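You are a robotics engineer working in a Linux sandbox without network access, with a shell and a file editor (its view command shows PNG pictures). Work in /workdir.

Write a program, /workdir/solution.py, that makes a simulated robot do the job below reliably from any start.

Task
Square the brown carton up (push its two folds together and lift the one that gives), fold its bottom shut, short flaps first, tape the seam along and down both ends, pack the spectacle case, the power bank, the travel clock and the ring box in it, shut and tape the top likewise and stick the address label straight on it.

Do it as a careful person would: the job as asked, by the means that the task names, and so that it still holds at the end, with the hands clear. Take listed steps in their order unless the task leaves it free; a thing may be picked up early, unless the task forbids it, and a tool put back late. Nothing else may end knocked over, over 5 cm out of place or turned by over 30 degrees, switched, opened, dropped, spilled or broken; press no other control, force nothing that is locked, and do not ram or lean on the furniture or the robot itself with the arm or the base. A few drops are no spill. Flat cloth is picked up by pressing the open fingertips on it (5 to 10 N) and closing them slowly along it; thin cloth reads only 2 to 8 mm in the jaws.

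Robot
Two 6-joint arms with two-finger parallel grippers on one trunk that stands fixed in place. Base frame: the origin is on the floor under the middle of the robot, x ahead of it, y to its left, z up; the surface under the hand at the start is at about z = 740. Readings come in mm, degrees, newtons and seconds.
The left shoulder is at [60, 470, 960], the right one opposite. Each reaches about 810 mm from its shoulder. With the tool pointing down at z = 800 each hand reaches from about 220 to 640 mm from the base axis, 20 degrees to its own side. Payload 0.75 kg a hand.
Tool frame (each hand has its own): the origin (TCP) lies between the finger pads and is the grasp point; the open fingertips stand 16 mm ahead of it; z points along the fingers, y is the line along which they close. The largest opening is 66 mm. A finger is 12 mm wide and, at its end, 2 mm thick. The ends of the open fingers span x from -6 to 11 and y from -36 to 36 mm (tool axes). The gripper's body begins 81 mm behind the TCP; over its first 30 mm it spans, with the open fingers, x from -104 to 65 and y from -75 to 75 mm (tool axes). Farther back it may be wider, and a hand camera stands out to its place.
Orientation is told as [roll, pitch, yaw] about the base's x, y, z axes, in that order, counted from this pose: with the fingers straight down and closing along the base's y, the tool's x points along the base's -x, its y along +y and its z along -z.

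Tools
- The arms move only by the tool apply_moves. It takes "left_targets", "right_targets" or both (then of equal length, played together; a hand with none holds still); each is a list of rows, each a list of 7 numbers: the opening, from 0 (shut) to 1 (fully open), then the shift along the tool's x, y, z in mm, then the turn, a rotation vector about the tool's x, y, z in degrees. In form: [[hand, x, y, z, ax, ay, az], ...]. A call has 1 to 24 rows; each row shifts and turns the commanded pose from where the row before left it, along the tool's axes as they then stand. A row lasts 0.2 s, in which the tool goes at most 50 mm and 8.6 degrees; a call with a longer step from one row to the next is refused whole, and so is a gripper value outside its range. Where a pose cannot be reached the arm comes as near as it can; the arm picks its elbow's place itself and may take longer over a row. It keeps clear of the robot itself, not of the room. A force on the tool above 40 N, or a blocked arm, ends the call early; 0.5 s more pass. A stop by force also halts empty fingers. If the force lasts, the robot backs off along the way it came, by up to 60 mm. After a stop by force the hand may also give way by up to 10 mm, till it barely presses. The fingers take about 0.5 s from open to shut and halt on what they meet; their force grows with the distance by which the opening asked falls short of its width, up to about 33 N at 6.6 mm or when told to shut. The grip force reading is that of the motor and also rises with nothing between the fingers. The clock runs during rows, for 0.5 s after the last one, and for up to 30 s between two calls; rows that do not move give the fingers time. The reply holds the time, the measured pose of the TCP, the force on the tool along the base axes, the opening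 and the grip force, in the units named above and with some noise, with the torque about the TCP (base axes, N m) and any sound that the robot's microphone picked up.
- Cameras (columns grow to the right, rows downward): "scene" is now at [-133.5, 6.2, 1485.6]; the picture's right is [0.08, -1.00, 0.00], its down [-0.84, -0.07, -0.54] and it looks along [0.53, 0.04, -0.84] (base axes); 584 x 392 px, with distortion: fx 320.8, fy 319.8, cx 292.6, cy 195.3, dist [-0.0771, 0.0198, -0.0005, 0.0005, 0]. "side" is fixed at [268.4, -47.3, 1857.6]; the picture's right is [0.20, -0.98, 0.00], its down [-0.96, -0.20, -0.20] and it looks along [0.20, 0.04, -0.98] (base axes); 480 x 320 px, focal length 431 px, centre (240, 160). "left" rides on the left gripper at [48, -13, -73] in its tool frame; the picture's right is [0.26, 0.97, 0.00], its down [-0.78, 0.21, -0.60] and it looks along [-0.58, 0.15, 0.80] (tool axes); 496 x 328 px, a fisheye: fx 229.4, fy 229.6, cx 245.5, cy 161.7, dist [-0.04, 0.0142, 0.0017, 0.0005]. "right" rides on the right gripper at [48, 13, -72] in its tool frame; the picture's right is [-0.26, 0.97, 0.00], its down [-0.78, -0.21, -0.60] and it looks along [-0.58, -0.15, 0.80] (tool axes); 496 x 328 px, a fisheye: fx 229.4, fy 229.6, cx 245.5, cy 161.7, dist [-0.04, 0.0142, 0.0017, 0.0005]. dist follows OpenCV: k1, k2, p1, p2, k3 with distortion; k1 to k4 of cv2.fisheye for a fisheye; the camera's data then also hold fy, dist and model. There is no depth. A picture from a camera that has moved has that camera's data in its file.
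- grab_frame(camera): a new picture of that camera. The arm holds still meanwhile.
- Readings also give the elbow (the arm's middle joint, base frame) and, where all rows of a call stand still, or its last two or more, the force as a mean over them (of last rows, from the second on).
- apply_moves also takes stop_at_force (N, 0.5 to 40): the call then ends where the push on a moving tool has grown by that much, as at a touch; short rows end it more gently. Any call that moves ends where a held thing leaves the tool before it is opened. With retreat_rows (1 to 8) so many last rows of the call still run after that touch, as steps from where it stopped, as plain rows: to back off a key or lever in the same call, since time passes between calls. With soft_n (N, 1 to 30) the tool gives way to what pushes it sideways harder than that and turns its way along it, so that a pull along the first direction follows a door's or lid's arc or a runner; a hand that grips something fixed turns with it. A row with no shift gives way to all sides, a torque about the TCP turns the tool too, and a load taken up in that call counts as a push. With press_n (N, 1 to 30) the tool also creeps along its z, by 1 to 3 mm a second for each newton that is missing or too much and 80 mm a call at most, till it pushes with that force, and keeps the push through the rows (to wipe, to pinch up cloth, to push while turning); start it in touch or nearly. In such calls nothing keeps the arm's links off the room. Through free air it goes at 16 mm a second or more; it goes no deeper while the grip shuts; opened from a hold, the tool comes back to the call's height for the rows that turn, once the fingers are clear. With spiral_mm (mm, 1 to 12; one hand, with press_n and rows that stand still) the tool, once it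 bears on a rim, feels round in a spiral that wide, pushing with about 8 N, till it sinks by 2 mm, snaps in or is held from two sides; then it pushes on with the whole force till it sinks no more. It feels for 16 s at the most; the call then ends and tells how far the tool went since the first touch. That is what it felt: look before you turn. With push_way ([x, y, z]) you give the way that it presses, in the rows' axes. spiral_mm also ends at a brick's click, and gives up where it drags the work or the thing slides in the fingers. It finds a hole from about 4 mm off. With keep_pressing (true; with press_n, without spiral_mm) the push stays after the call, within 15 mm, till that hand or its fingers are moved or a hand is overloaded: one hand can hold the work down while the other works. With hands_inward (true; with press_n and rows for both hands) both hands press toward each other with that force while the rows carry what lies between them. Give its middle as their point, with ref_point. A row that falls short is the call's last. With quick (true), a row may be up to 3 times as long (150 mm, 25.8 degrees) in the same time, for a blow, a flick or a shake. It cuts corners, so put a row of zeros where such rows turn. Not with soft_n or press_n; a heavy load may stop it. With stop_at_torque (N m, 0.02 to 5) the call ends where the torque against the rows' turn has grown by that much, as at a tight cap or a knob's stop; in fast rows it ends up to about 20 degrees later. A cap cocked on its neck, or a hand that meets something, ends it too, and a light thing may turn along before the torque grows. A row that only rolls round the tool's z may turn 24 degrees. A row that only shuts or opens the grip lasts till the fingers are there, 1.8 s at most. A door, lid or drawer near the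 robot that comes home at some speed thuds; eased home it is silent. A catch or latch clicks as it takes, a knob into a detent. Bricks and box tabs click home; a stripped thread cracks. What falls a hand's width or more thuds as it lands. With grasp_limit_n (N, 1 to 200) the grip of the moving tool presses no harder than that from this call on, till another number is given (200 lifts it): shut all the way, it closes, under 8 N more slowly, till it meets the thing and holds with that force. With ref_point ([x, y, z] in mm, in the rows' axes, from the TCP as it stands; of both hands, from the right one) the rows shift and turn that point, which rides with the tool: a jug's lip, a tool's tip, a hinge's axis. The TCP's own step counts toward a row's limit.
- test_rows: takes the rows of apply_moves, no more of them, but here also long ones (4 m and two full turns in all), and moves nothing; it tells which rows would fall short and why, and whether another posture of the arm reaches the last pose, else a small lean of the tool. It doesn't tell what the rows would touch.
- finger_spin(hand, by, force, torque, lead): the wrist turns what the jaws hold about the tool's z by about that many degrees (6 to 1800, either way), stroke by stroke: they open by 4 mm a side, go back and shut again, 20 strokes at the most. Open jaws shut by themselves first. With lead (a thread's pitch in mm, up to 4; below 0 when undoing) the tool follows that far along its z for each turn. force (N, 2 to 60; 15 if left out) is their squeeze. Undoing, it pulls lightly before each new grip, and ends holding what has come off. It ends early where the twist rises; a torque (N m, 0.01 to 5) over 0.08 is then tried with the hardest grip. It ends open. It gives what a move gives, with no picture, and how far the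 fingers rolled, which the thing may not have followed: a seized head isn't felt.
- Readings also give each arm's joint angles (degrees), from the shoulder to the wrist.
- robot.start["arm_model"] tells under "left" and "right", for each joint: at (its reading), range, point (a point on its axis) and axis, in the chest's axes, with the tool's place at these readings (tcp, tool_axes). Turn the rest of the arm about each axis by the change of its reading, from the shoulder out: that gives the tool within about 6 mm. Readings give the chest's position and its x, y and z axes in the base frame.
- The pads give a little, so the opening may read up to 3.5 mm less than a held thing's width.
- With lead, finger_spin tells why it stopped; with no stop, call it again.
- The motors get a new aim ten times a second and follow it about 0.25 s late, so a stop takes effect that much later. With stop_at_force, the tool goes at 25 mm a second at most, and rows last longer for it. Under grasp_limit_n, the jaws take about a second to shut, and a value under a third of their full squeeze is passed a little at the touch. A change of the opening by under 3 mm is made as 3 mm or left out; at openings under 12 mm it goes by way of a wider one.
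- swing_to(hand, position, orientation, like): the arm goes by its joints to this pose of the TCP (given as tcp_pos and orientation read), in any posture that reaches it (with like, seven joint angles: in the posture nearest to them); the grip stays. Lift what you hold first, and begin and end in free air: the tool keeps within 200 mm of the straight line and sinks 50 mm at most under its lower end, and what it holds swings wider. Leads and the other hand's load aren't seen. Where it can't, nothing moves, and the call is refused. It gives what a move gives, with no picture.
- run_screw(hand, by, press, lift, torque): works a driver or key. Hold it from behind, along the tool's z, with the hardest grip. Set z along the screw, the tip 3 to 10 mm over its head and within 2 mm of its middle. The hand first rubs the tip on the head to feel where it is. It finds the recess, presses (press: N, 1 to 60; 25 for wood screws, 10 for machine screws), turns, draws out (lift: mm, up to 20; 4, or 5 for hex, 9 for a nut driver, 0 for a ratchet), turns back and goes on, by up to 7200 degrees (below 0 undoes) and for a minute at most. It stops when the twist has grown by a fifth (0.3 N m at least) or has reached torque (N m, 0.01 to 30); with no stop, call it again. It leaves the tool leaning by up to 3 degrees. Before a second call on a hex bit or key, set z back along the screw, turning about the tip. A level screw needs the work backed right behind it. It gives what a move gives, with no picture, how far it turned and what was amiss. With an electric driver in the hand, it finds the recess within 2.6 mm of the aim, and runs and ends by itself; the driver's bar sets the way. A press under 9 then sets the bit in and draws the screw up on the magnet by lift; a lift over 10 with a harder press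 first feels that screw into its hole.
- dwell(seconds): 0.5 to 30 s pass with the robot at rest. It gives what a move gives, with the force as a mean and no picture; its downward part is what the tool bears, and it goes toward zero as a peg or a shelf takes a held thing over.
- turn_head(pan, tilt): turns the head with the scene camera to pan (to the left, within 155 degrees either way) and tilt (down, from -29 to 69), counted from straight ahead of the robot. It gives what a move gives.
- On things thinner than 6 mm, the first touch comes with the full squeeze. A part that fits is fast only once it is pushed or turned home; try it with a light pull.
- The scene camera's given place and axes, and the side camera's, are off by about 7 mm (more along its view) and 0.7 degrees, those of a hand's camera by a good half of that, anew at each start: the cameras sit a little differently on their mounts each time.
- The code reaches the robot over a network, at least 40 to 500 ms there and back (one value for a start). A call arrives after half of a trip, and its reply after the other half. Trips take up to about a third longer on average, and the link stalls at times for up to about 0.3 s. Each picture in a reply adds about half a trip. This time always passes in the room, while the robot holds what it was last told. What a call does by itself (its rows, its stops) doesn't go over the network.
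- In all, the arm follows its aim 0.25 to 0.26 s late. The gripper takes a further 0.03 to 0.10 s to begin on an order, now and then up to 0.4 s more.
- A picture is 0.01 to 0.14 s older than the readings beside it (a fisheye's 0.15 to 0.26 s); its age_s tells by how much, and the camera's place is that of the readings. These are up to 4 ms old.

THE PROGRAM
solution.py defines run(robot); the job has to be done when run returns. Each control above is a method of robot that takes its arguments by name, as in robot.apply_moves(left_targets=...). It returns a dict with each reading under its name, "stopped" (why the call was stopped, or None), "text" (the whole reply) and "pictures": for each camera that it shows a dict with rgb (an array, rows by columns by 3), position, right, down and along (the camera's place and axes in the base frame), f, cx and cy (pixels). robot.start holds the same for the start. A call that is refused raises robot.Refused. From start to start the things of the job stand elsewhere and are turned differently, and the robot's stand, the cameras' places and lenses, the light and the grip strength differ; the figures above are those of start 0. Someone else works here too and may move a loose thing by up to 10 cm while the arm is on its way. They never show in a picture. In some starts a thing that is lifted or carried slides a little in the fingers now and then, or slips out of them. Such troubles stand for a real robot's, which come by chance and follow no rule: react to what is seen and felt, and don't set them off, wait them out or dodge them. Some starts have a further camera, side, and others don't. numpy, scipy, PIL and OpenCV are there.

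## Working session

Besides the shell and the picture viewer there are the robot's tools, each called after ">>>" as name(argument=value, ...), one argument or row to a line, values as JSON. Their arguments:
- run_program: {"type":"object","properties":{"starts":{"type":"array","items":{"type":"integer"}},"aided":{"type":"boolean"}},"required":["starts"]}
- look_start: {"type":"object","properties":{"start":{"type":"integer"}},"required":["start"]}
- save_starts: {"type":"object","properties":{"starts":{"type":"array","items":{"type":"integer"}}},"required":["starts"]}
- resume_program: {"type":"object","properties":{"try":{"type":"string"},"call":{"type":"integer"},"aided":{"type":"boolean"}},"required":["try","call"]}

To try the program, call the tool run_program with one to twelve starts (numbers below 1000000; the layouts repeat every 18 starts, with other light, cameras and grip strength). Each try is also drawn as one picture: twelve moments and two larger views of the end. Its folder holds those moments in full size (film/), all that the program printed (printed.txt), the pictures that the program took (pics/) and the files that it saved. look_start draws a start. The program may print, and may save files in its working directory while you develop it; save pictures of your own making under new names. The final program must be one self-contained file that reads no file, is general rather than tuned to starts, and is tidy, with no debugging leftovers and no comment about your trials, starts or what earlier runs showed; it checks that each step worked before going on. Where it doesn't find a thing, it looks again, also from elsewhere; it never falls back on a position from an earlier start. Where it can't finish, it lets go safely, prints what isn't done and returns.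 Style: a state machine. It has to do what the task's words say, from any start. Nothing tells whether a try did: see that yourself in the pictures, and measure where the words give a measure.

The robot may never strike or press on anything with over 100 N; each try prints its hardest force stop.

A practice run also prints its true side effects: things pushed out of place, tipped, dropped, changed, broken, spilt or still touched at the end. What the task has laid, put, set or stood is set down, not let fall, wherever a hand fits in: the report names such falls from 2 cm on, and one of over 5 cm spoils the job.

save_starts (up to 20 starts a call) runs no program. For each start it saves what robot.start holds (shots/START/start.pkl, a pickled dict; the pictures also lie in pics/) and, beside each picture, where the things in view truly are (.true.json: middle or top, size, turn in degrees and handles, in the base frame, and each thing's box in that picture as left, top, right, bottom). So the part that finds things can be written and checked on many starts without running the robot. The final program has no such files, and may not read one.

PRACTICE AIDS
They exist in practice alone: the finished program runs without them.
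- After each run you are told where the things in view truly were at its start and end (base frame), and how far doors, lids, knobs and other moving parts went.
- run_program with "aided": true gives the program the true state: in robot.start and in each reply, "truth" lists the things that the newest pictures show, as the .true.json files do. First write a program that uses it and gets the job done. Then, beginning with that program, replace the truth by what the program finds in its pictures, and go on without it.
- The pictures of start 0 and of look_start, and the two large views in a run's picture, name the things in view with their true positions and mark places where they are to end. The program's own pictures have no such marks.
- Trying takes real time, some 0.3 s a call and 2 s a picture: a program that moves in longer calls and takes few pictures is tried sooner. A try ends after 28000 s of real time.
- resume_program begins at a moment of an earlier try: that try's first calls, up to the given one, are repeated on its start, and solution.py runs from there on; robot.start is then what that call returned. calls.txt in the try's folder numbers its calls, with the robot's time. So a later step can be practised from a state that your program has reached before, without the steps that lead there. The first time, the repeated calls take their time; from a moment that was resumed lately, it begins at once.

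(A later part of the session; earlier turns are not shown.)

```bash
cd /workdir; cat src/tape.py src/fold.py src/carton.py src/dbg.py
```

```text
def gun_at(rim, x, z, lean, y=0.0):
    """The gun with its roller at a place on the seam's plane and its handle leaning ahead."""
    sn, cs = sincos(lean)
    nose = vec(-sn, 0, -cs)
    return rim @ pose((x, y, z), np.column_stack([nose, np.cross(Y, nose), Y])) @ pose(-ROLLER)


class Taping:
    """The left hand keeps the flaps and the carton down while the right one rolls the gun along the seam."""

    WALL = 136.5
    COURSE = ((-172, -20, -20), (-146, -52, -32), (-136, 4, -32), (-113, 10, 5), (120, 13, 12), (134, 1, 60),
              (136, -54, 60), (165, -52, 30), (190, 60, 16))

    def __init__(self, body, carton):
        self.body, self.carton, self.rim, self.width = body, carton, carton.rim, body.right.width

    def gun(self, x, z, lean):
        return gun_at(self.rim, x, z, lean) @ inv(self.body.right.grasp)

    def astride(self, up):
        return self.rim @ hand((78, 0, 4.5 + up), slope(180, 70), -Y)

    def beside(self, up):
        return self.rim @ hand((45, -68 - 0.3 * up, 4.5 + up), slope(90, 69), X)

    def along(self, x, z):
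        return self.rim[:3, :3] @ vec(x, 0, z)

    def hover(self):
        body = self.body
        body.left.carry()
        body.travel(rate=35, right=[self.gun(*place) for place in self.COURSE])
        check_gun(body.right)
        hold_gun(body.right, see_held(body, body.right, gun_views, GUN))
        self.width = body.right.width
        body.travel(grip={"left": 1}, left=[self.astride(75), self.astride(0)])

    def hold(self):
        body = self.body
        body.move(left=self.astride(50), speed=60, settle=2)
        for up, force in ((30, 3), (12, 7), (0, 11), (0, 16)):
            body.left.push = -force * Z
            body.move(left=self.astride(up), speed=25, rest=1)

    def step_aside(self):
        body = self.body
        body.left.push = np.zeros(3)
        between = shifted(self.astride(40), self.rim[:3, :3] @ (20, -90, 0))
        body.move(left=[self.astride(0), self.astride(25), between, self.beside(35), self.beside(8)], speed=70, turn=40)
        body.move(left=self.beside(0), speed=10, rest=0)
        body.left.push = -15 * Z
        body.move(left=self.beside(0), rest=4)

    def roller(self):
        """Where the roller is read to be, and how far the gun's twist in the jaws has taken it from there."""
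        arm = self.body.right
        gun = inv(self.rim) @ arm.T @ arm.grasp
        back = gun[:3, 1] * -np.sign(arm.push @ self.rim[:3, :3] @ gun[:3, 1])
        return apply(gun, ROLLER)[::2], 12.5 * max(0.0, arm.width - self.width) * back[::2]

    def roll(self, *places, push=(0, 0), speed=30, rest=1):
        """Rolls through these places with this push, which the left hand answers."""
        body = self.body
        body.right.push, body.left.push = self.along(*push), self.along(-0.7 * push[0], -16)
        body.move(left=body.left.goal, right=[self.gun(*place) for place in places], speed=speed, turn=20, rest=rest)
        note('#%d'%body.robot.n,np.round(places[-1]).astype(int),*np.round(self.roller()).astype(int),*body.heard[self.__dict__.get('n',0):]);self.n=len(body.heard)
        check_gun(body.right)

    def wall(self, side, stages):
        """Presses the roller on an end wall and rolls it through these heights and leans, feeling for the wall."""
        x, slack = side * self.WALL, 0.0
        for (z, lean), force in [(stages[0], 4)] + [(stage, 8) for stage in stages[:1] + stages]:
            self.roll((x, z + slack, lean), push=(-side * force, 0), speed=20, rest=2)
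            read, twist = self.roller()
            x, slack = read[0], slack + 0.7 * (z - read[1] - twist[1])
            if lean < stages[0][1] and self.body.heard[-1:] == ["snap"]:
                return
            if abs(x + twist[0] - side * self.WALL) > 30:
                raise Failed("the roller did not meet the wall")

    def climb(self):
        """Takes the roller from the first wall over the edge onto the flaps."""
        x = -113
        self.roll((-136, 4, -32), speed=20)
        self.roll((-131, 12, -20), (-121, 13, -5), (x, 10, 5), speed=20)
        for _ in range(3):
            if self.roller()[0][0] < -116:
                x += -112 - self.roller()[0][0]
                self.roll((x, 10, 5), speed=20, rest=2)
        if self.roller()[0][0] > -116:
            self.roll((x, 12, 5), push=(0, -10), rest=3)
        if self.body.right.push[2] == 0 or self.roller()[0][0] < -122:
            raise Failed("the roller did not get over the edge")

    def tape(self):
        body = self.body
        body.heard.clear()
        self.hold()
        self.roll((-148, -52, -32), speed=40)
        self.roll((-137, -52, -32), speed=15)
        self.wall(-1, [(z, -32) for z in (-52, -38, -22, -4)])
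        self.climb()
        self.roll((-20, 13, 8), push=(0.5, -10))
        self.step_aside()
        self.roll((120, 13, 12), push=(0, -10), rest=2)
        self.roll((121, 13, 25), speed=15)
        self.roll((130, 10, 45), (134, 1, 60), (132, -7, 60), speed=20)
        self.wall(1, [(z, 60) for z in (-8, -22, -38, -52)] + [(-52, lean) for lean in (50, 43, 39, 36)])
        self.roll((165, -52, 30))
        self.roll((185, -30, 18), (190, 60, 16))
        body.left.push = np.zeros(3)
        body.move(left=[self.beside(0), self.beside(60)], speed=50)


def shows_tape(picture, rim, points):
    """Whether the card is redder at these points of the seam than to both sides of them."""
    pixels = np.array([picture.project(apply(rim, np.add(points, y * Y))) for y in (0, -50, 50)])
    red = sample(tint(picture)[..., 0], pixels)
    shown = np.all([picture.shows(row) for row in pixels], 0)
    note('  tape', (100 * (red[0] - red[1:].mean(0))[shown]).round().astype(int))
    return shown.sum() > 1 and (red[0] - red[1:].mean(0))[shown].min() > 0.08


def is_taped(body, carton):
    """Looks at the seam and at both ends."""
    rim, picture = carton.rim, body.look("scene")
    ends = {side: [(124 * side, 0, z) for z in (-12, -22, -32)] for side in (-1, 1)}
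    if not all(shows_tape(picture, rim, part) for part in ([(x, 0, 2) for x in range(-105, 106, 21)], ends[1])):
        return False
    return shows_tape(body.peer("right", apply(rim, (-260, 0, 100)), apply(rim, ends[-1][1])), rim, ends[-1])
class ShortFold:
    """Both shut hands fold the short flaps in, so far that they stay level."""

    STAGES, HOLD = ((2, 0), (50, 3), (100, 6), (146, 9)), 15

    def __init__(self, body, carton):
        self.body, self.rim = body, carton.rim

    def at(self, name, angle, out=0.0, up=0.0):
        side, (sn, cs) = SIDE[name], sincos(angle)
        way = vec(-side * np.interp(angle, (120, 165), (0.25, -0.05)), -0.58, -1)
        return self.rim @ hand((side * (122 - 50 * sn + 4 * cs + out), -45, 50 * cs + 4 * sn - 3 + up), way, X)

    def push(self, name, angle):
        sn, cs = sincos(angle)
        return self.rim[:3, :3] @ vec(-SIDE[name] * cs, 0, -sn)

    def arc(self, first, last):
        return {name: [self.at(name, angle) for angle in np.linspace(first, last, 8)] for name in SIDE}

    def hover(self):
        for arm in self.body.arms.values():
            arm.carry()
        arc = self.arc(0, self.STAGES[-1][0])
        self.body.travel(grip=0, **{name: [self.at(name, -10, 18, 55)] + arc[name] for name in SIDE})

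    def fold(self, rep):
        """Folds the flaps, holds them for a while and tells how far the hands fell short."""
        body, done = self.body, -10
        body.move(settle=2, speed=60, **{name: self.at(name, -10, 18) for name in SIDE})
        for angle, force in self.STAGES:
            for name, arm in body.arms.items():
                arm.push = force * self.push(name, (done + angle) / 2)
            body.move(speed=45, rest=1, **self.arc(done, angle)); rep(angle)
            done = angle
        ways = {name: self.push(name, done) for name in SIDE}
        for name, arm in body.arms.items():
            arm.push = force * ways[name]
        body.move(rest=3, **self.arc(done, done))
        body.bear(force + 8, **ways)
        body.wait(self.HOLD); rep('held')
        short = max(body.arms[name].lag() @ way for name, way in ways.items())
        body.left.push = body.right.push = np.zeros(3)
        body.move(speed=55, rest=0, **self.arc(done, 35))
        body.move(speed=80, **{name: self.at(name, 10, 18, 55) for name in SIDE})
        return short


class LongFold(ShortFold):
    """Both shut hands press the long flaps down on the short ones until they stay half shut."""

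    STAGES, HOLD = ((2, 0), (25, 5), (50, 7), (70, 8), (90, 10)), 10

    def at(self, name, angle, out=0.0, up=0.0):
        side, (sn, cs) = -SIDE[name], sincos(angle)
        way = vec(-0.7, 0.7, -1) if name == "left" else vec(0, -0.84, -1)
        return self.rim @ hand((20, side * (87 - 65 * sn + 4 * cs + out), 65 * cs + 4 * sn + up), way, np.cross(Z, way))

    def push(self, name, angle):
        sn, cs = sincos(angle)
        return self.rim[:3, :3] @ vec(0, SIDE[name] * cs, -sn)
LYING, INVERTED, UPRIGHT = "lying", "inverted", "upright"


class Carton:
    """The carton as last seen: place, yaw, the angle of its folds and those of the four upper flaps."""

    def __init__(self, stance, x, y, yaw, shear=90.0, *flaps):
        self.stance, self.x = stance, vec(x, y, yaw, shear, *(flaps or (0, 0, 0, 0)))
        self.yaw, self.shear, self.flaps = yaw, shear, self.x[4:]
        if stance == LYING:
            self.frame = lying(x, y, yaw, shear)
        else:
            self.frame = pose((x, y, TABLE + (136.0 if stance == INVERTED else 52.5)), rot(Z, yaw))
        self.middle = self.frame[:3, 3]
        self.rim = self.frame @ pose(50.5 * Z)

    def boxes(self):
        return placed(self.frame, carton_plates(self.shear, [90 * (self.stance == UPRIGHT)] * 4, self.flaps))

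    def with_flaps(self, long, short):
        return Carton(self.stance, *self.x[:4], long, short, long, short)

    def bounds(self):
        """One box round all of it."""
        points = apply(inv(self.frame), np.vstack([apply(F, half * CORNERS) for F, half in self.boxes()]))
        low, high = points.min(0), points.max(0)
        return self.frame @ pose((low + high) / 2), (high - low) / 2


def see_carton(body, guess, shear=3.0, flaps=1.0, cameras=("scene",), reach=110):
    """The carton as the cameras show it near a guess; shear and flaps say how unsure those angles are."""
    views = [card_view(body, body.look(camera)) for camera in cameras]
    fits = []
    for change in (0,) if shear < 10 else (0, -0.8 * shear, 0.8 * shear):
        start = guess.x + np.r_[0, 0, 0, change, np.zeros(4)]
        start[3] = max(start[3], 2.0)
        start[:3] += search(views[0], Carton(guess.stance, *start).boxes(), guess.middle, reach, reach / 4)
        fits.append(Fit(lambda x: (Carton(guess.stance, *x).boxes(), None), views, start,
                        [15, 15, 5, shear] + [flaps] * 4, (8, 5, 3, 3)))
    fit = max(fits, key=lambda f: f.share)
    (print if fit.share < 0.6 else note)('  see', *fit.x[:4 + 4 * (flaps > 1)].round().astype(int), '%.2f/%d' % (fit.share, fit.agreed))
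    if fit.share < 0.5:
        raise Failed("the carton is not where it should be")
    carton = Carton(guess.stance, *fit.x)
    body.obstacles["carton"] = carton.bounds()
    return carton


def see_held(body, arm, views_of, boxes):
    """How a thing sits in the jaws, in which it may have slid or turned."""
    held, arm.held = arm.held, []
    views = views_of(body, body.look(arm.name))
    arm.held = held

    def seat(x):
        return pose((x[0], 0, x[1]), rot(Y, x[2])) @ arm.grasp

    fit = Fit(lambda x: (placed(arm.T @ seat(x), boxes), None), views, (0, 0, 0), (4, 4, 4), (24, 12, 6, 3))
    if fit.share < 0.45 or np.abs(fit.x).max() > 3: print('  seat', fit.x.round(1), '%.2f/%d' % (fit.share, fit.agreed))
    return seat(fit.x) if fit.share > 0.3 else arm.grasp


def hand(place, z, y, point=(0, 0, 16)):
    """The tool pose that has this point of the hand at a place."""
    R = aim(z, y)
    return pose(np.asarray(place, float) - R @ vec(*point), R)


def slope(azimuth, dip):
    return rot(Z, azimuth) @ rot(Y, dip) @ X
import pickle, glob, os, json
np.set_printoptions(precision=1, suppress=True, linewidth=200)
class Spy:
    def __init__(s, robot):
        s.r = robot; s.start = robot.start; s.Refused = robot.Refused; s.n = 0; s.t = robot.start['t']
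        s.truth = robot.start.get('truth'); s.log = []; s.pics = []; s.moved = robot.start; s.at = 0
    def __getattr__(s, k):
        f = getattr(s.r, k)
        def g(**a):
            r = f(**a); s.n += 1; s.t = r.get('t', s.t); s.truth = r.get('truth', s.truth); s.last = r
            if 'left_tcp_pos' in r: s.moved = r; s.at = s.n
            for line in r['text'].split('\n'):
                if any(w in line.split(':')[0] for w in ('sound', 'hear', 'micro', 'note')) and 'rip' not in line and 'snap' not in line: print('   !!', s.n, line[:70])
            s.log.append((s.n, k, a, {x: v for x, v in r.items() if x not in ('pictures', 'truth')} | {n: dict(command=m.command, goal=m.q_goal - m.offset, lead=m.lead, load=m.load, trim=m.trim.copy()) for n, m in s.b.arms.items()})); pickle.dump(s.log[-1], open('log.pkl', 'ab'))
            s.log.clear()
            return r
        return g
def T_(spy, name):
    for t in spy.truth or []:
        if t['name'] == name or t['name'] == 'brown carton ' + name: return t
def freeze(o):
    if isinstance(o,dict): return {k:freeze(v) for k,v in o.items()}
    if isinstance(o,(list,tuple)): return type(o)(freeze(v) for v in o)
    if type(o).__name__=='Good': return {'__g':o.name}
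    if type(o).__name__ in globals() and hasattr(o,'__dict__') and not isinstance(o,np.ndarray): return {'__c':type(o).__name__,**{k:freeze(v) for k,v in o.__dict__.items() if k not in('robot','body','left','right','arm')}}
    return o
def thaw(o,into=None):
    if isinstance(o,dict):
        if '__g' in o: return [g for g in GOODS if g.name==o['__g']][0]
        d={k:thaw(v) for k,v in o.items() if k!='__c'}
        if '__c' not in o: return d
        x=into or object.__new__(globals()[o['__c']]);x.__dict__.update(d);return x
    return type(o)(thaw(v) for v in o) if isinstance(o,(list,tuple)) else o
def restore(j,c):
    b=j.body;fresh=dict(b.obstacles);thaw(c['job'],j);thaw(c['body'],b);b.left,b.right=b.arms['left'],b.arms['right'];b.obstacles.update(fresh);j.packing and j.packing.__dict__.update(body=b,arm=b.left);j.visits=collections.Counter(j.visits);j.mishaps=collections.Counter(j.mishaps);j.labelling and j.labelling.__dict__.update(body=b,arm=b.right);b.card={k:v if np.ndim(v) else vec(.21,v,4.86) for k,v in b.card.items()}
def note(*a): print(*a,file=open('notes.txt','a'))
def save(j,name):
    b=j.body;spy=b.robot
    pickle.dump(dict(t=spy.moved['t'],n=spy.at,job=freeze(j),body=freeze(b),name=name,tcp=spy.moved['right_tcp_pos']+spy.moved['left_tcp_pos']),open('k_%s_%d.pkl'%(name,spy.at),'wb'))
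    note('==',name,spy.at)
def begin(robot):
    spy=Spy(robot);j=Job(spy);spy.b=j.body
    if type(robot).__name__=='Mock': robot.body=j.body;robot.job=j;globals()['is_taped']=lambda *a:True;Taping.roller=lambda s:((inv(s.rim)@s.body.right.goal@s.body.right.grasp@np.r_[ROLLER,1])[:3:2],vec(0,0))
    if spy.t==0: return j,'start'
    best=None
    for f in [robot.file] if type(robot).__name__=='Mock' else sorted(glob.glob('/workdir/runs/*/k_*.pkl'),reverse=True):
        try: c=pickle.load(open(f,'rb'))
        except Exception: continue
        d=abs(c['t']-spy.t)+np.linalg.norm(np.subtract(c['tcp'],list(robot.start['right_tcp_pos'])+list(robot.start['left_tcp_pos'])))
        if best is None or d<best[0]-.05: best=(d,f,c)
    d,f,c=best;assert d<14,'NO CHECKPOINT';restore(j,c);spy.n=spy.at=c['n'];j.body.update(robot.start);world(j.body,j.carton)
    print('resumed',f[14:],round(d,1));return j,c['name']
def steps(j,state,until,most=44):
    for _ in range(most):
        if not state or state in until.split(): break
        j.visits[state]+=1
        try: state=getattr(j,state)()
        except Failed as e: print('FAILED',state,e,'call',j.body.robot.n);return
        save(j,state)
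    return state
def REP(j,*look,show=0): return reporter(j.body,look,show)
def true_flat(truth):
    t={t['name'][13:]:t for t in truth if t['name'].startswith('brown')}
    yaw=t['inside']['yaw'];return np.r_[vec(*t['inside']['top'][:2])+rot(Z,yaw+90)[:2,:2]@vec(45,-85),yaw+90]
def tr(b):
    d={t['name'][13:]:t for t in b.robot.truth or [] if t['name'].startswith('brown')};c=T_(b.robot,'brown carton')
    return ' '.join('%g'%d[k]['now'] for k in ('left wall','right wall') if k in d)[:5],c and (np.round(c['centre']).astype(int).tolist(),round(c['yaw']),round(c['tilt']))
def reporter(b,look=(),show=True):
    def rep(s):
        if s in look: b.look('scene')
        if show or s in look: print('#%d'%b.robot.n,s if isinstance(s,str) else round(s),*['%s F%s'%(a.lag().round().astype(int),a.force.round().astype(int)) for a in b.arms.values()],*(tr(b) if s in look else()))
    return rep
def world(b,c):
    if type(b.robot.r).__name__=='Mock': b.robot.r.world=c.boxes()
def gaze(b,n,target,eye,ignore=()):
    a=b.arms[n];P=Picture(b.robot.start['pictures'][n]) if 0 else None
    C=vec(48,13*-SIDE[n],-72.5);d=unit(vec(-.72,0,.7));target=vec(*target);w=unit(target-eye);opts=[]
    for k in range(0,360,20):
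        R=aim(w,rot(w,k)@np.cross(w,vec(.3,.5,.8)))@aim(unit(vec(-.35,.12*SIDE[n],.93)),Y).T;T=pose(eye-R@C,R);opts.append((min(b.rate(n,[T],ignore),20)-T[2,2],k,T))
    r,k,T=max(opts,key=lambda o:o[0]);print('gaze',round(r));b.travel(grip={n:1},**{n:T});return b.look(n)
def tight(b,arm,way,spare):
    p,q=min(zip(way,way[1:]),key=lambda l:spare(*l));keys=list(b.obstacles)
    c,k,s=min((b.clearance(arm,s,[o for o in keys if o!=k]),k,tuple(s)) for s in np.linspace(p,q,20) for k in keys)
    (print if c<8 else note)('TIGHT',b.robot.n,arm.name,round(spare(p,q)),k,round(c),np.round(s).astype(int))
```

```bash
cd /workdir; cat src/square.py src/carry.py src/goods.py
```

```text
class Squaring:
    """The hands' poses for opening the lying carton, in a frame at the foot of its left fold."""

    STOP, PAD = (-6, 0, 16), (0, -33, 16)

    def __init__(self, body, carton, found, tries):
        fold, home = (apply(c.frame, (120 + 85 * sincos(c.shear)[1], 0, 0)) for c in (carton, found))
        self.frame, self.yaw = pose((*fold[:2], TABLE), rot(Z, carton.yaw)), carton.yaw
        self.body, self.first = body, max(carton.shear, 2.0)
        self.across, self.flat = self.frame[:3, 1], carton.shear < CRACKED
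        self.height = (0.7, -0.8, 2.2, -2.3)[tries % 4]
        self.shift = 0.0 if self.flat else max(1.0, 130 + (fold - home) @ self.across)

    def slide(self, angle):
        return float(np.interp(angle, (max(45, self.first + 3), 92), (0, self.shift)))

    def left(self, angle, out=0.0, up=0.0):
        dip = np.interp(angle, (40, 60, 92), (78, 66, 42))
        up += 14.5 * sincos(dip)[1] + min(9.0, self.slide(angle) / 2)
        way = -90 - 0.7 * min(self.yaw, 0)
        return self.frame @ hand((0, 4 + out - self.slide(angle), up), slope(way, dip), slope(way + 90, 0), self.STOP)

    def right(self, angle, out=0.0, up=0.0):
        sn, cs = sincos(angle)
        crease = vec(0, -240 - 170 * cs, 4 + 170 * sn)
        dip = 75 if self.flat else np.interp(angle, (91.9, 92, 135), (63, 72, 74))
        tip = crease + (self.height * Z if self.flat else vec(0, -4 * sn, -4 * cs) + 17 * slope(90, max(dip, angle)))
        return self.frame @ hand(tip + (0, -out - self.slide(angle), up), slope(90, dip), Y, self.PAD)

    def carton(self, angle, slide):
        middle = apply(self.frame, (0, -120 - 85 * sincos(angle)[1] - slide, 0))
        return Carton(LYING, *middle[:2], self.yaw, angle)

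    def hover(self):
        body, first = self.body, self.first
        body.left.carry(contact=self.STOP)
        body.right.carry(contact=self.PAD)
        angles = (first, 74) if self.flat else (first, 92, 135)
        body.travel(grip={"left": 0, "right": 1}, left=[self.left(first, 0, 70)] + [self.left(a) for a in angles[:2]],
                    right=[self.right(first, 12, 60)] + [self.right(a) for a in angles])

    def seize(self):
        body, first = self.body, self.first
        body.move(left=self.left(first, 0, 10), right=self.right(first, 12, 10), speed=60, settle=2.5)
        body.move(left=self.left(first), right=self.right(first, 12), speed=7)
        body.left.push = -8 * Z
        body.settle("right", within=1.0)
        body.move(left=self.left(first), right=self.right(first), speed=25)

    def span(self):
        return np.linalg.norm(apply(self.body.left.T, self.STOP) - apply(self.body.right.T, self.PAD))

    def squeeze(self, angle, force, rest=2):
        """Pushes the two folds together with this force while the right one goes to this angle."""
        left, right = self.body.left, self.body.right
        sn, cs = sincos(angle)
        right.push = force * self.frame[:3, :3] @ unit(vec(0, 240 + 170 * cs, -170 * sn))
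        if self.slide(angle):
            left.push = -(right.push @ self.across + 1) * self.across
        else:
            left.push = -0.7 * (right.push @ self.across) * self.across - 8 * Z
        self.body.move(left=self.left(angle), right=self.right(angle), speed=40, rest=rest)


CRACKED = 11.0


def crack(body, way, rep):
    """Pushes the flat carton's folds together and lifts the right one until the creases keep it ajar."""
    way.seize()
    way.squeeze(way.first, 8)
    way.squeeze(way.first, 19)
    span = way.span(); note('  z', apply(body.left.T, way.STOP)[2].round(1), apply(body.right.T, way.PAD)[2].round(1), span.round(1))
    way.squeeze(13, 20); note(round(span - way.span(), 1))
    way.squeeze(24, 18); note(round(span - way.span(), 1))
    if span - way.span() > 4:
        for angle, force in ((34, 13), (45, 10), (60, 8), (74, 7)):
            way.squeeze(angle, force)
        body.wait(5)
        ease = (55, 4), (35, 2), (22, 0)
    else:
        ease = (13, 12), (way.first, 8), (way.first, 0)
    for angle, force in ease:
        way.squeeze(angle, force, 0)
    body.left.push = body.right.push = np.zeros(3)
    body.move(left=[way.left(angle, 3, 10), way.left(angle, 10, 70)], right=[way.right(angle, 20), way.right(angle, 20, 60)])
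    return way.carton(angle, 0)


def bend(body, way, rep):
    """Raises the folds, shifts the carton off the things beside it and bends it on until it stays square."""
    left, right = body.left, body.right
    way.seize(); rep('at')
    for angle in np.linspace(way.first, 91, 7):
        way.squeeze(angle, np.interp(angle, (20, 70), (10, 6)), 2 * (angle < 45)); rep(angle)
    right.push, left.push = 5 * way.across - 19 * Z, -3 * way.across
    body.move(left=left.goal, right=way.right(92), turn=15, rest=3); rep('press')
    left.push = np.zeros(3)
    body.move(left=[way.left(92, 20, 30), way.left(92, 50, 200)])
    body.obstacles["carton"] = way.carton(92, way.shift).bounds()
    body.withdraw("left"); rep('off')
    for angle in (100, 110, 120, 130, 136):
        right.push = np.interp(angle, (100, 130), (18, 7)) * (0.3 * way.across - Z)
        body.move(right=way.right(angle), speed=40, rest=2 * (angle > 135)); rep(angle)
    body.wait(15); rep('held')
    right.push = 2 * way.across - 5 * Z
    body.move(right=[way.right(angle) for angle in (120, 105)], speed=50, rest=0)
    right.push = np.zeros(3)
    body.move(right=[way.right(90, 0, 3), way.right(80, 10, 8), way.right(80, 20, 80)], speed=40); rep('free')
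    return way.carton(83, way.shift)
BENCH = (370.0, -56.0, 145.0)
OPEN_GROUND = (500.0, -10.0, 0.0)
STAND = (335.0, -10.0, 92.0)
PACKING = (382.0, -15.0, 168.0)


def pinch(frame, side, end, lean, flip, back=0.0):
    """A hand on the short flap at one side and end of the carton, leaning in the flap's plane."""
    sn, cs = sincos(lean)
    way, height = vec(0, sn, -end * cs), np.interp(abs(lean), (12, 22, 32, 40), (89, 93, 100, 105))
    return frame @ hand(vec(122 * side, np.clip(-0.5 * lean, -14, 14), height * end) - back * way, way, flip * X)


def plan_carry(body, frames, end):
    """The best way for each hand to pinch a short flap and follow it through these frames, and the room left."""
    paths, rooms = {}, []
    for name, side in SIDE.items():
        options = []
        for lean in (0, -12, 12, -22, 22, -32, 32, -40):
            for flip in (1, -1):
                grasp = (side, end, lean, flip)
                path = [pinch(frames[0], *grasp, 62)] + [pinch(F, *grasp) for F in frames]
                path.append(shifted(path[-1], 55 * Z) if frames[-1][2, 2] ** 2 > 0.5 else pinch(frames[-1], *grasp, 62))
                options.append((min(body.rate(name, path), 20) - (lean / 14) ** 2, path, lean, flip))
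        room, paths[name], *rest = max(options, key=lambda option: option[0])
        rooms.append((round(room), *rest))
    note('  rooms', rooms)
    return paths, min(rooms)[0]


def stand_frames(carton, place):
    """The lying carton's way up onto its top flaps at a place."""
    start = carton.frame
    frames = [start, shifted(start, 30 * Z)]
    for share, rise in ((0.2, 66), (0.4, 86), (0.6, 92), (0.8, 84), (1.0, 70), (1.0, 46)):
        middle = carton.middle[:2] + min(1.0, 1.5 * share) * (vec(*place[:2]) - carton.middle[:2])
        heading = carton.yaw + share ** 2 * (place[2] - 90 - carton.yaw)
        frames.append(pose((*middle, TABLE + 89 + rise), rot(Z, heading) @ rot(Y, 90 * share) @ np.column_stack([Y, Z, X])))
    return frames


def slide_frames(carton, place):
    """The carton's way to another place, just above the table."""
    start, goal = carton.frame, Carton(carton.stance, *place, carton.shear).frame
    return [start] + [shifted(blend(start, goal, share), 20 * Z) for share in (0, 0.33, 0.67, 1)] + [shifted(goal, -Z)]


def carry(body, paths):
    """Pinches both short flaps, takes the carton along and lets it go."""
    for arm in body.arms.values():
        arm.carry()
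    body.move(speed=60, settle=2, **{name: path[1] for name, path in paths.items()})
    body.move(grip=0, rest=5, **{name: path[1] for name, path in paths.items()})
    try:
        if min(body.left.width, body.right.width) < 0.5:
            raise Failed("a hand missed its flap")
        body.move(speed=60, turn=20, settle=2.5, **{name: path[2:-2] for name, path in paths.items()})
        body.move(speed=20, **{name: path[-2] for name, path in paths.items()})
        note('  held', body.left.width, body.right.width, body.left.lag()[2].round(), body.right.lag()[2].round())
    finally:
        body.move(grip=0.6, rest=4, **{name: arm.goal for name, arm in body.arms.items()})
    body.move(speed=60, **{name: path[-1] for name, path in paths.items()})


class Flip:
    """Both open hands press the long walls between them and turn the carton end over end."""

    GRIP, SIDES, ROLL = -17.0, {"left": -1, "right": 1}, {"left": 0, "right": 15}
    STAGES = ((0, 0, 0), (0, 0, 25), (15, 0.15, 55), (45, 0.4, 85), (90, 0.7, 85), (135, 0.9, 75), (165, 1, 10),
              (180, 1, -30), (180, 1, -50.5))

    def __init__(self, body, carton):
        self.body, self.stages = body, []
        start = apply(carton.frame, self.GRIP * Z)
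        for turn, share, rise in self.STAGES:
            place = start + np.r_[share * (PACKING[:2] - start[:2]), rise]
            axes = rot(Z, carton.yaw + share * (PACKING[2] - carton.yaw)) @ rot(Y, turn)
            self.stages.append((pose(place, axes) @ pose(-self.GRIP * Z), 9 * sincos(turn)[1]))

    def hands(self, stage, out=0.0, up=0.0):
        frame, (sn, cs) = self.stages[stage][0], sincos(self.stages[stage][1])
        return {name: shifted(frame, up * Z) @ hand((0, side * (89 + out), self.GRIP), (0, -side * cs, -sn),
                                                    -side * slope(0, self.ROLL[name]), (1, 0, 18))
                for name, side in self.SIDES.items()}

    def hover(self):
        for arm in self.body.arms.values():
            arm.carry(contact=(1, 0, 17))
        poses = [self.hands(0, 25, 40)] + [self.hands(stage) for stage in range(len(self.stages))]
        self.body.travel(grip=1, **{name: [p[name] for p in poses] for name in SIDE})

    def press(self, stage, force, **options):
        for name, side in self.SIDES.items():
            self.body.arms[name].push = -side * force * self.stages[stage][0][:3, 1]
        self.body.move(**self.hands(stage), **options)

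    def turn(self, rep):
        body, last = self.body, len(self.stages) - 1
        body.move(speed=40, settle=2, **self.hands(0, 10))
        self.press(0, 0, speed=15)
        self.press(0, 13, rest=4); rep('grip')
        for stage in range(1, last):
            self.press(stage, 13, speed=50, turn=25, rest=0); rep(stage)
        self.press(last, 13, speed=10); rep('down')
        self.press(last, 0, rest=3)
        body.move(speed=30, rest=0, **self.hands(last, 8, 4))
        body.move(speed=80, **self.hands(last, 25, 90))
class Good:
    """A thing to pack: its shape, the colour that tells it, how it is held and its slot in the carton."""

    def __init__(self, name, half, radius, weight, colour, hold, slot):
        self.name, self.half, self.weight, self.colour = name, vec(*half), weight, colour
        self.boxes = [(np.eye(4), self.half - 0.55 * radius * (1 - axis)) for axis in np.eye(3)]
        self.turns = range(0, 360, 90 if half[0] == half[1] else 180)
        along, height, tilt, flip = hold
        self.grip = hand((along, 0, height), slope(0, 90 - tilt), flip * Y, (0, 0, 0))
        self.slot = pose((slot[0], 0, slot[1] + half[2] - 52.5), rot(Z, slot[2]))

    def views(self, body, picture):
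        return [(picture, self.colour(*against_card(body, picture)))]

    def lying(self, x, y, yaw):
        return pose((x, y, TABLE + self.half[2]), rot(Z, yaw))


def blue(red, yellow, light):
    return ramp(-yellow, 0.38, 0.55) * ramp(-red, 0.1, 0.25)


def black(red, yellow, light):
    return ramp(-red - yellow, 0.32, 0.44) * ramp(yellow, -0.62, -0.5) * ramp(-light, -0.1, 0.2)


def red_and_white(red, yellow, light):
    frame, dial = ramp(red, 0.15, 0.35) * ramp(yellow, -0.62, -0.5), ramp(light, 0.1, 0.3) * ramp(-yellow, 0.1, 0.2)
    patches = cv2.findContours((frame > 0.5).astype(np.uint8), cv2.RETR_EXTERNAL, cv2.CHAIN_APPROX_SIMPLE)[0]
    inside = cv2.drawContours(np.zeros_like(frame), [cv2.convexHull(patch) for patch in patches], -1, 1, -1)
    return np.max([frame, dial, cv2.erode(inside, np.ones((3, 3)))], 0)


def purple(red, yellow, light):
    return ramp(-yellow, 0.42, 0.65) * ramp(red, -0.1, 0.05)


GOODS = (Good("spectacle case", (72.5, 27, 17), 15, 0.8, blue, (24, 10, 25, 1), (11, 4, 90)),
         Good("power bank", (46, 22, 11), 5, 1.2, black, (-10, 11, 25, -1), (-67, 8, 180)),
         Good("travel clock", (27.5, 27.5, 13), 5, 0.6, red_and_white, (-8, 10, 12, -1), (72, 8, 0)),
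         Good("ring box", (25, 25, 17), 4, 0.4, purple, (0, 10, 15, 1), (8, 38, 180)))
ON_TABLE = (np.abs(PLAN - (470, 330)) < (260, 310)).all(2)


def see_good(body, good, picture, near=None):
    """Where a thing lies on the table, as x, y and yaw; None if the picture does not show it."""
    views = good.views(body, picture)
    allowed = ON_TABLE if near is None else np.linalg.norm(PLAN - near[:2], axis=2) < 125
    *start, contrast = locate(views[0], good.boxes[:1], TABLE + 1.5 * good.half[2], range(0, good.turns[1], 10), allowed)
    reaches = (4, 3, 3) if picture.camera == "scene" else (16, 8, 4, 3)
    fit = Fit(lambda x: (placed(good.lying(*x), good.boxes), None), views, start, (6, 6, 12), reaches)
    if contrast < 0.6 or fit.share < 0.4: print('  %s' % good.name[:5], picture.camera, fit.x.round(1), '%.2f %.2f/%d' % (contrast, fit.share, fit.agreed))
    if near is not None:
        fit.x[2] = near[2] + wrap(fit.x[2] - near[2], good.turns[1])
    return fit.x if contrast > 0.3 else None


class Packing:
    """The left hand takes one thing from the table and sets it down in its slot."""

    def __init__(self, body, good):
        self.body, self.good, self.arm = body, good, body.left
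        self.grip, self.place = good.grip, None

    def over(self, place, back=0.0):
        return self.good.lying(*place) @ self.good.grip @ pose((max(0.0, 0.7 * back - 20), 0, -back))

    def way_down(self, carton):
        """The hand's poses from above the flaps down to the slot."""
        slot = carton.frame @ self.good.slot
        inward = -9 * np.sign(self.good.slot[0, 3]) * (abs(self.good.slot[0, 3]) > 30) * carton.frame[:3, 0]
        top = slot[:3, 3] + inward + (carton.middle[2] + 162 + self.good.half[2] - slot[2, 3]) * Z
        lean = rot(np.cross(Z, self.arm.kin.shoulder - top), 12)
        below = [shifted(slot, by) for by in (inward + 115 * Z, 45 * Z, 12 * Z, -2 * Z)]
        return [T @ self.grip for T in [pose(top, lean @ slot[:3, :3])] + below]

    def rating(self, place, way_down):
        path = [self.over(place, 100), self.over(place, 12)]
        onward = self.arm.kin.plan(path + way_down)[1]
        return min(self.body.rate("left", path, ("goods", self.good.name)), 20) + np.clip(onward, -5, 5)

    def hold(self, grip):
        self.grip, self.arm.grasp = grip, inv(grip)
        self.arm.carry(self.good.weight, inv(grip)[:3, 3], [apply(inv(grip), self.good.half * CORNERS)])

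    def holds(self):
        return self.arm.grip == 0 and abs(self.arm.width - 2 * self.good.half[1]) < 6

    def check(self):
        if not self.holds():
            raise Failed("the %s is not in the hand" % self.good.name)

    def take(self, place, carton):
        body, good, way_down = self.body, self.good, self.way_down(carton)
        place = max((place + (0, 0, turn) for turn in good.turns), key=lambda p: self.rating(p, way_down))
        self.arm.carry()
        body.travel(grip={"left": 1}, left=[self.over(place, 100), self.over(place)])
        for back, limit in ((100, 30), (50, 12)):
            body.move(left=self.over(place, back), speed=60)
            seen = see_good(body, good, body.look("left"), place)
            if seen is None or np.linalg.norm(seen - place) > limit:
                raise Failed("the %s was moved" % good.name)
            self.place = place = seen
        body.move(left=self.over(place, 28), speed=40, settle=1.2)
        body.move(left=self.over(place, 10), speed=25, rest=0)
        body.move(left=self.over(place), speed=8)
        body.jaws("left", 0, 5)
        self.hold(good.grip)
        for rise, speed in ((0, 25), (22, 25), (72, 50)):
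            body.move(left=shifted(self.over(place), rise * Z), speed=speed, rest=3)
            self.check()

    def hover(self, carton):
        self.body.travel(rate=40, left=self.way_down(carton))
        self.check()
        self.hold(inv(see_held(self.body, self.arm, self.good.views, self.good.boxes)))

    def let_go(self):
        self.arm.carry()
        self.body.jaws("left", min(1.0, (2 * self.good.half[1] + 10) / OPENING), 4)

    def set_down(self, carton):
        body, (top, *way, down) = self.body, self.way_down(carton)
        body.move(left=top, speed=40, settle=2)
        for T in way:
            body.move(left=T, speed=45, settle=2 * (T is not way[-1]))
            if np.linalg.norm(self.arm.lag()) > 9:
                body.move(left=top, speed=45)
                raise Failed("the %s did not go down freely" % self.good.name)
        body.move(left=down, speed=8)
        held = self.holds()
        self.let_go()
        body.move(left=way[::-1] + [top], speed=60)
        if not held:
            raise Failed("the %s slipped out of the hand" % self.good.name)
```

```bash
cd /workdir; cat src/cal.py vis.py lg.py mock.py b.sh mocks.sh; ls runs/094_start21
```

```text
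TABLE = 740.0
LOOKOUTS = [(93, 16, 114, -84, 60, -117), (84, 46, 67, -54, 105, -15), (78, 43, 54, -21, 88, 78),
            (31, 20, 108, 85, 26, 136), (29, 39, 73, 57, 80, 89), (18, 41, 67, 44, 104, -38)]
FINGER_CORNER = vec(8.5, 34, 16)
PLAN = np.stack(np.meshgrid(np.arange(150, 900, 3.0), np.arange(-650, 650, 3.0), indexing="ij"), -1)


def from_above(picture, image, z):
    """An image of that picture laid out on the grid PLAN at this height."""
    pixels = picture.project(np.dstack([PLAN, np.full(PLAN.shape[:2], z)]))
    return sample(image, pixels), sample(picture.clear, pixels) > 0.99


def locate(view, boxes, z, yaws, allowed=True):
    """Where, at this height, the boxes' footprint stands out best in a view: x, y, yaw and the contrast."""
    likeness, shown = from_above(*view, z)
    reach = int(max(np.linalg.norm(F[:2, 3]) + np.linalg.norm(half[:2]) for F, half in boxes) / 3) + 9
    grid = np.stack(np.meshgrid(*[np.arange(-reach, reach + 1) * 3.0] * 2, [0], indexing="ij"), -1)[:, :, 0]
    best = []
    for yaw in yaws:
        out = np.min([gap((grid @ rot(Z, yaw)).reshape(-1, 3), *box) for box in boxes], 0).reshape(grid.shape[:2])
        inside, round_it = out < 0, (out > 9) & (out < 22)
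        kernel = inside / inside.sum() - round_it / round_it.sum()
        score = cv2.filter2D(likeness * shown, -1, kernel, borderType=cv2.BORDER_CONSTANT) * allowed
        best.append((score.max(), *PLAN.reshape(-1, 2)[score.argmax()], yaw))
    return np.roll(max(best), -1)


def lying(x, y, heading, shear):
    """The frame of the carton as it lies on its front wall; heading is the way its top points."""
    return pose((x, y, TABLE + 4 + 85 * sincos(shear)[0]), rot(Z, heading) @ np.column_stack([Y, Z, X]))


def against_card(body, picture):
    """A picture's redness, yellowness and lightness, counted from those of the card."""
    return np.moveaxis(tint(picture) - body.card[picture.camera], 2, 0)


def card_view(body, picture):
    return picture, ramp(against_card(body, picture)[1], -0.18, -0.07)


def card_level(picture, frame):
    """The flat carton's tint at some points of this picture."""
    pixels = picture.project(apply(frame, [(x, 6, z) for x in range(-150, 151, 30) for z in range(-90, 91, 30)]))
    return sample(tint(picture), pixels[None])[0][picture.shows(pixels)]


def find_flat(body):
    """Where the flat carton lies, as x, y and heading, and the picture that shows it."""
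    picture = body.look("scene")
    yellow = tint(picture)[..., 1]
    above, shown = from_above(picture, yellow, TABLE + 8)
    yellow -= np.median(above[shown & (np.abs(PLAN - (500, 0)) < (220, 500)).all(2)])
    view = picture, ramp(yellow, 0.07, 0.14) * ramp(-yellow, -0.45, -0.35)
    start = locate(view, [(np.eye(4), vec(136, 205, 1))], TABLE + 8, range(-90, 90, 4))[:3]
    body.card["scene"] = np.median(card_level(picture, lying(*start, 2)), 0)
    fit = Fit(lambda x: (placed(lying(*x, 2), carton_plates(2)), None), [card_view(body, picture)], start, (20, 20, 5))
    if fit.share < 0.6:
        raise Failed("the flat carton is not in sight")
    return fit.x, picture


def fingertip(pictures, side):
    """The pixel of a fingertip's corner, which stays dark in all pictures of its hand's camera."""
    first, corner = pictures[0], FINGER_CORNER * (1, side, 1)
    expected, beyond = first.project([corner, corner + (2, 0, 4)], first.given)
    grid = expected + np.stack(np.meshgrid(*[np.arange(-25, 25, 0.25)] * 2), -1)
    patch = sample(np.max([p.rgb[..., 0] for p in pictures], axis=0).astype(np.float32), grid)
    dark = grid[patch <= np.percentile(patch, (3, 60)) @ (0.7, 0.3) + 0.5]
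    ahead = dark @ unit(beyond - expected)
    return dark[ahead > ahead.max() - 0.5].mean(0)


def calibrate(body):
    """Finds the arms' and the cameras' errors from views of the flat carton and of the fingertips."""
    start, scene = find_flat(body)
    pictures = {name: [] for name in SIDE}
    for name, own in pictures.items():
        for q in LOOKOUTS:
            body.travel(**{name: vec(*q)})
            own.append(body.look(name))
        body.withdraw(name)
        body.card[name] = np.percentile(np.concatenate([card_level(p, lying(*start, 2)) for p in own]), 55, 0)
    if np.abs(find_flat(body)[0] - start).max() > 2:
        raise Failed("the carton was moved meanwhile")
    plates, first = carton_plates(2), {"left": 9, "right": 26}
    tips = {name: [fingertip(own, side) for side in (-1, 1)] for name, own in pictures.items()}

    def model(x):
        cameras = [scene.given @ nudge(x[3:9])]
        for name, own in pictures.items():
            errors = x[first[name]:]
            kin = Kinematics(name, errors[12:17])
            cameras += [kin.fk(p.angles + errors[:6]) @ p.given @ nudge(errors[6:12]) for p in own]
        return placed(shifted(lying(*x[:3], 2), 0.7 * Z), plates), cameras

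    def tip_misses(x):
        return np.tile([own[0].project(FINGER_CORNER * [(1, -1, 1), (1, 1, 1)],
                                       own[0].given @ nudge(x[first[name] + 6:])) - tips[name]
                        for name, own in pictures.items()], 15).ravel()

    arm_spread = [0.7, 0.4, 0.4, 2, 2, 2.5, 4, 4, 5, 0.3, 0.3, 0.3, 1, 1, 1, 0.15, 0.15]
    fit = Fit(model, [card_view(body, p) for p in [scene] + pictures["left"] + pictures["right"]],
              np.r_[start, np.zeros(40)], [20, 20, 3, 7, 7, 10, 0.7, 0.7, 0.7] + 2 * arm_spread,
              (32, 32, 20, 12, 6, 3, 3), tip_misses)
    print('cal', round(fit.share, 2), np.median(np.abs(fit.errors)).round(2))
    if fit.share < 0.6:
        raise Failed("the views of the carton do not agree")
    body.head = nudge(fit.x[3:9])
    for name, arm in body.arms.items():
        arm.adjust(fit.x[first[name]:])
    return fit.x[:3]
import os,sys;sys.argv[0].startswith("lg") or os.path.exists("/workdir/v/m.png") and os.remove("/workdir/v/m.png")
import dev;from dev import *
import pickle,glob,json,os
dev.load(*open('/workdir/parts.txt').read().split(),'dbg');globals().update({k:v for k,v in vars(dev).items() if not k.startswith('_')})
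from lg import load as loadlog
class Replay:
    """A robot that serves the saved pictures of a run: use(call) before looking."""
    def __init__(s,run,ck=None):
        s.dir=glob.glob('/workdir/runs/%s*'%run)[0];s.log=loadlog(run);s.grabs=[i for i,l in enumerate(s.log) if l[1]=='grab_frame']
        fs=sorted(glob.glob(s.dir+'/pics/*.png'),key=lambda f:int(os.path.basename(f).split('_')[0]));s.files=fs[-len(s.grabs):]
        s.c=pickle.load(open(sorted(glob.glob('/workdir/runs/%s*/k_*.pkl'%(ck or run)))[0],'rb'));s.start=[l[3] for l in s.log if l[1]!='grab_frame'][0]
        s.j=Job(s);restore(s.j,s.c);s.b=s.j.body
    def use(s,k):
        s.k=k;prior=[l[3] for l in s.log[:s.grabs[k]] if l[1]!='grab_frame']
        if prior: s.now=prior[-1];s.b.update(s.now)
        return s.b
    def dwell(s,seconds): return s.now
    def grab_frame(s,camera):
        f=s.files[s.k];assert camera in f,f;d=json.load(open(f[:-4]+'.json'));d['rgb']=cv2.imread(f)[...,::-1].copy()
        d.update(getattr(s,'lens',{}).get(camera,{}));return dict(pictures={camera:d})
def overlay(P,boxes,box=None,k=3,like=None):
    im=P.rgb[...,::-1].copy() if like is None else np.dstack([(like*255).astype('uint8')]*3)
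    im=(255*(im/255.)**.7).astype('uint8');im[P.clear==0]//=2;im=cv2.resize(im,None,fx=k,fy=k,interpolation=cv2.INTER_CUBIC)
    for p in outline(P,boxes,4)[2]: cv2.circle(im,tuple(np.round((p+.5)*k-.5).astype(int)),1,(0,0,255),-1)
    return im if box is None else im[box[2]*k:box[3]*k,box[0]*k:box[1]*k]
import pickle,sys,glob,numpy as np
def load(run):
    f=open(glob.glob('/workdir/runs/%s*/log.pkl'%run)[0],'rb');out=[]
    while True:
        try: out.append(pickle.load(f))
        except EOFError: return out
if __name__=='__main__':
    np.set_printoptions(precision=1,suppress=True,linewidth=200)
    for n,k,a,r in load(sys.argv[1]):
        if int(sys.argv[2])<=n<=int(sys.argv[3]) and k!='grab_frame':
            print(n,k,*[(h[0],len(a.get(h+'_targets',[])),r[h+'_tcp_pos'],r[h+'_contact_force'],r[h+'_width'],r[h+'_joint angles'] if sys.argv[5:] else '') for h in('left','right') if h[0] in sys.argv[4]],r['stopped'] or '')
"""Kinematic stand-in for the robot: python3 mock.py [start]  (runs solution.py, flat-shaded pictures of robot.world)"""
import sys,pickle,numpy as np
G={};exec(compile(open('/workdir/solution.py').read(),'solution.py','exec'),G);globals().update({k:v for k,v in G.items() if not k.startswith('__')})
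class Mock:
    class Refused(Exception): pass
    mock=True
    def __init__(s,n):
        s.start=pickle.load(open(f'/workdir/shots/{n}/start.pkl','rb'));s.t=0;s.calls=0
        import json;s.start['truth']=json.load(open(f'/workdir/shots/{n}/pics/000_scene.true.json'))
        if isinstance(s.start['truth'],dict): s.start['truth']=[v for v in s.start['truth'].values() if isinstance(v,list)][0]
        s.K={n:Kinematics(n) for n in SIDE};s.q={n:np.delete(s.start[n+'_joint angles'],2) for n in SIDE};s.cmd={n:s.K[n].fk(s.q[n]) for n in SIDE};s.qc=dict(s.q);s.w={n:66. for n in SIDE}
        s.M={n:inv(s.cmd[n])@Picture(s.start['pictures'][n]).T for n in SIDE};s.scene=Picture(s.start['pictures']['scene']).T
        s.world=placed(lying(*true_flat(s.start['truth']),2),carton_plates(2));s.least={}
    def resume(s,f):
        c=s.ck=pickle.load(open(f,'rb'));s.t=c['t'];s.file=f;c['arms']=c['body']['arms']
        for n in SIDE: a=c['arms'][n];s.q[n]=a['angles'].copy();s.qc[n]=s.q[n].copy();s.cmd[n]=a['command'].copy();s.w[n]=a['width']
        s.turn_head(0,50);s.start.update(s.reply()|{'pictures':s.start['pictures']})
    def others(s):
        if not hasattr(s,'things'):
            s.things={};t={x['name']:x for x in s.start['truth']};g=t.get('red tape gun',dict(handles=[(400,-480,769)],yaw=50));s.gun=pose(g['handles'][0],rot(Z,g['yaw']))
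            for g,col in zip(GOODS,((30,45,110),(32,32,34),(170,40,40),(80,35,110))):
                if g.name in t: s.things[g.name]=(placed(g.lying(*t[g.name]['centre'][:2],t[g.name]['yaw']),g.boxes),col)
        j=s.job;l=[x for x in s.start['truth'] if 'address' in x['name']] or [dict(centre=(650,-400),yaw=-110)];F=label_lying(*l[0]['centre'][:2],l[0]['yaw']+90)
        if j.labelling and s.body.right.grip==0 and s.body.right.T[0,3]>450: s.peeled=True
        s.things['label']=(placed(j.labelling.spot if hasattr(s,'peeled') else F,LABEL),(250,250,250))
        G=s.body.right.T@s.body.right.grasp if s.body.right.weight>3 else s.gun
        return s.things|dict(handle=(placed(G,GUN[:3]),(170,60,52)),roll=(placed(G,GUN[3:11]),(170,105,40)),hub=(placed(G,GUN[11:]),(170,60,52)))
    def between(s,n):
        p=s.cmd[n][:3,3]
        if n=='right' and hasattr(s,'gun') and (s.body.right.weight>3 or np.linalg.norm(p-apply(s.gun,(45,0,0)))<25): return 21.3
        j=getattr(s,'job',None)
        if n=='left' and j and j.packing and j.unpacked and j.packing.good is j.unpacked[0]: return 2*j.packing.good.half[1]
        return 2.5
    def reply(s):
        r=dict(t=s.t,stopped=None,text='',pictures={});s.calls+=1
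        for n in SIDE:
            T=s.K[n].fk(s.q[n]);r.update({n+'_tcp_pos':T[:3,3].tolist(),n+'_orientation':to_rpy(T[:3,:3]),n+'_joint angles':np.insert(s.q[n],2,0),n+'_width':s.w[n],n+'_contact_force':[0,0,0],n+'_grip_force':0})
        return r
    def goto(s,n,near):
        q=s.K[n].ik(s.cmd[n],near)[0];a=getattr(s,'body',None) and s.body.arms[n];tau=s.K[n].effort(q,[(a.contact,a.load),(a.middle,a.weight*Z)] if a else []);band=PLAY+RUB*abs(tau);rest=q-GIVE*tau;s.qc[n]=q;s.q[n]=np.clip(s.q[n],rest-band,rest+band)
    def apply_moves(s,**a):
        for n in SIDE:
            rows=a.get(n+'_targets',[]);assert len(rows)<=24
            for r in rows:
                assert 0<=r[0]<=1 and np.linalg.norm(r[1:4])<=50 and np.linalg.norm(r[4:])<=8.6
                s.cmd[n]=s.cmd[n]@pose(r[1:4],from_rotvec(r[4:]));s.goto(n,s.qc[n]);s.w[n]=max(66*r[0],s.between(n))
        s.t+=.2*max(len(a.get(n+'_targets',[])) for n in SIDE)+.5;return s.reply()
    def swing_to(s,hand,position,orientation,like):
        s.cmd[hand]=pose(position,from_rpy(orientation));s.goto(hand,np.delete(like,2));s.t+=3;return s.reply()
    def dwell(s,seconds): assert .5<=seconds<=30;s.t+=seconds;return s.reply()
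    def turn_head(s,pan,tilt):
        s.scene=pose((-125,0,1490),rot(Z,pan)@rot(Y,tilt)@np.column_stack([-Y,-Z,X]));return s.reply()
    def grab_frame(s,camera):
        d=dict(s.start['pictures'][camera]);T=s.scene if camera=='scene' else s.K[camera].fk(s.q[camera])@s.M[camera]
        d.update(position=T[:3,3],right=T[:3,0],down=T[:3,1],along=T[:3,2]);P=Picture(d)
        if hasattr(s,'ck'):
            if camera=='scene': T=T@s.ck['body']['head']
            else: a=s.ck['arms'][camera];T=s.K[camera].fk(s.q[camera]+a['offset'])@s.M[camera]@a['mount']
            P.T=T
        v,u=np.indices(P.clear.shape);hit=np.isfinite(depth(s.world,T[:3,3],P.rays(np.c_[u.ravel(),v.ravel()]))).reshape(u.shape)
        im=np.where(hit[...,None],(160,130,85),(85,66,56)).astype(float)
        if hasattr(s,'ck'): im[...,2]*=np.exp(np.log(136/91)-np.ravel(s.ck['body']['card'][camera])[:2][-1])
        far=depth(s.world,T[:3,3],P.rays(np.c_[u.ravel(),v.ravel()]))
        for boxes,col in getattr(s,'others',dict)().values():
            d2=depth(boxes,T[:3,3],P.rays(np.c_[u.ravel(),v.ravel()]));im[(d2<far).reshape(u.shape)]=col;far=np.minimum(far,d2)
        im=im.astype('uint8')
        if camera in SIDE:
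            for sd in(-1,1): hide(P,apply(s.K[camera].fk(s.q[camera]),finger_points(s.w[camera]-3,sd)-Z),0)
            im[P.clear==0]=25
        d['rgb']=cv2.GaussianBlur(im,(0,0),.8);s.calls+=1
        return dict(pictures={camera:d},text='')
if __name__=='__main__':
    import os;os.makedirs('/tmp/mk',exist_ok=True);os.chdir('/tmp/mk')
    import glob
    m=Mock(int(sys.argv[1].split('start')[-1])%18)
    if sys.argv[2:]: m.resume(glob.glob('/workdir/runs/%s*/k_*_%s.pkl'%(sys.argv[1],sys.argv[2]))[0])
    G['run'](m);print('mock done t=%.0f calls=%d'%(m.t,m.calls))
#!/bin/bash
cd /workdir; ./mk.sh kin cam $(cat parts.txt) dbg $1
#!/bin/bash
# mock several starts up to the end, 2 at a time; print only warnings
cd /workdir; echo "$@" | tr ' ' '\n' | OMP_NUM_THREADS=1 OPENBLAS_NUM_THREADS=1 xargs -P2 -I{} sh -c 'python3 mock.py {} > /tmp/mock_{}.txt 2>&1'
for i in "$@"; do echo "-- $i"; grep -v 'seat\|^cal\|label right\|laid' /tmp/mock_$i.txt | cut -c1-130; done
calls.txt
film
film.png
k_bench_129.pkl
k_bench_141.pkl
k_fold_long_158.pkl
k_fold_short_141.pkl
k_lay_gun_239.pkl
k_square_51.pkl
k_square_72.pkl
k_square_99.pkl
k_stand_115.pkl
k_stand_129.pkl
k_stand_99.pkl
k_take_gun_176.pkl
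k_tape_191.pkl
log.pkl
notes.txt
pics
printed.txt
solution.py
```

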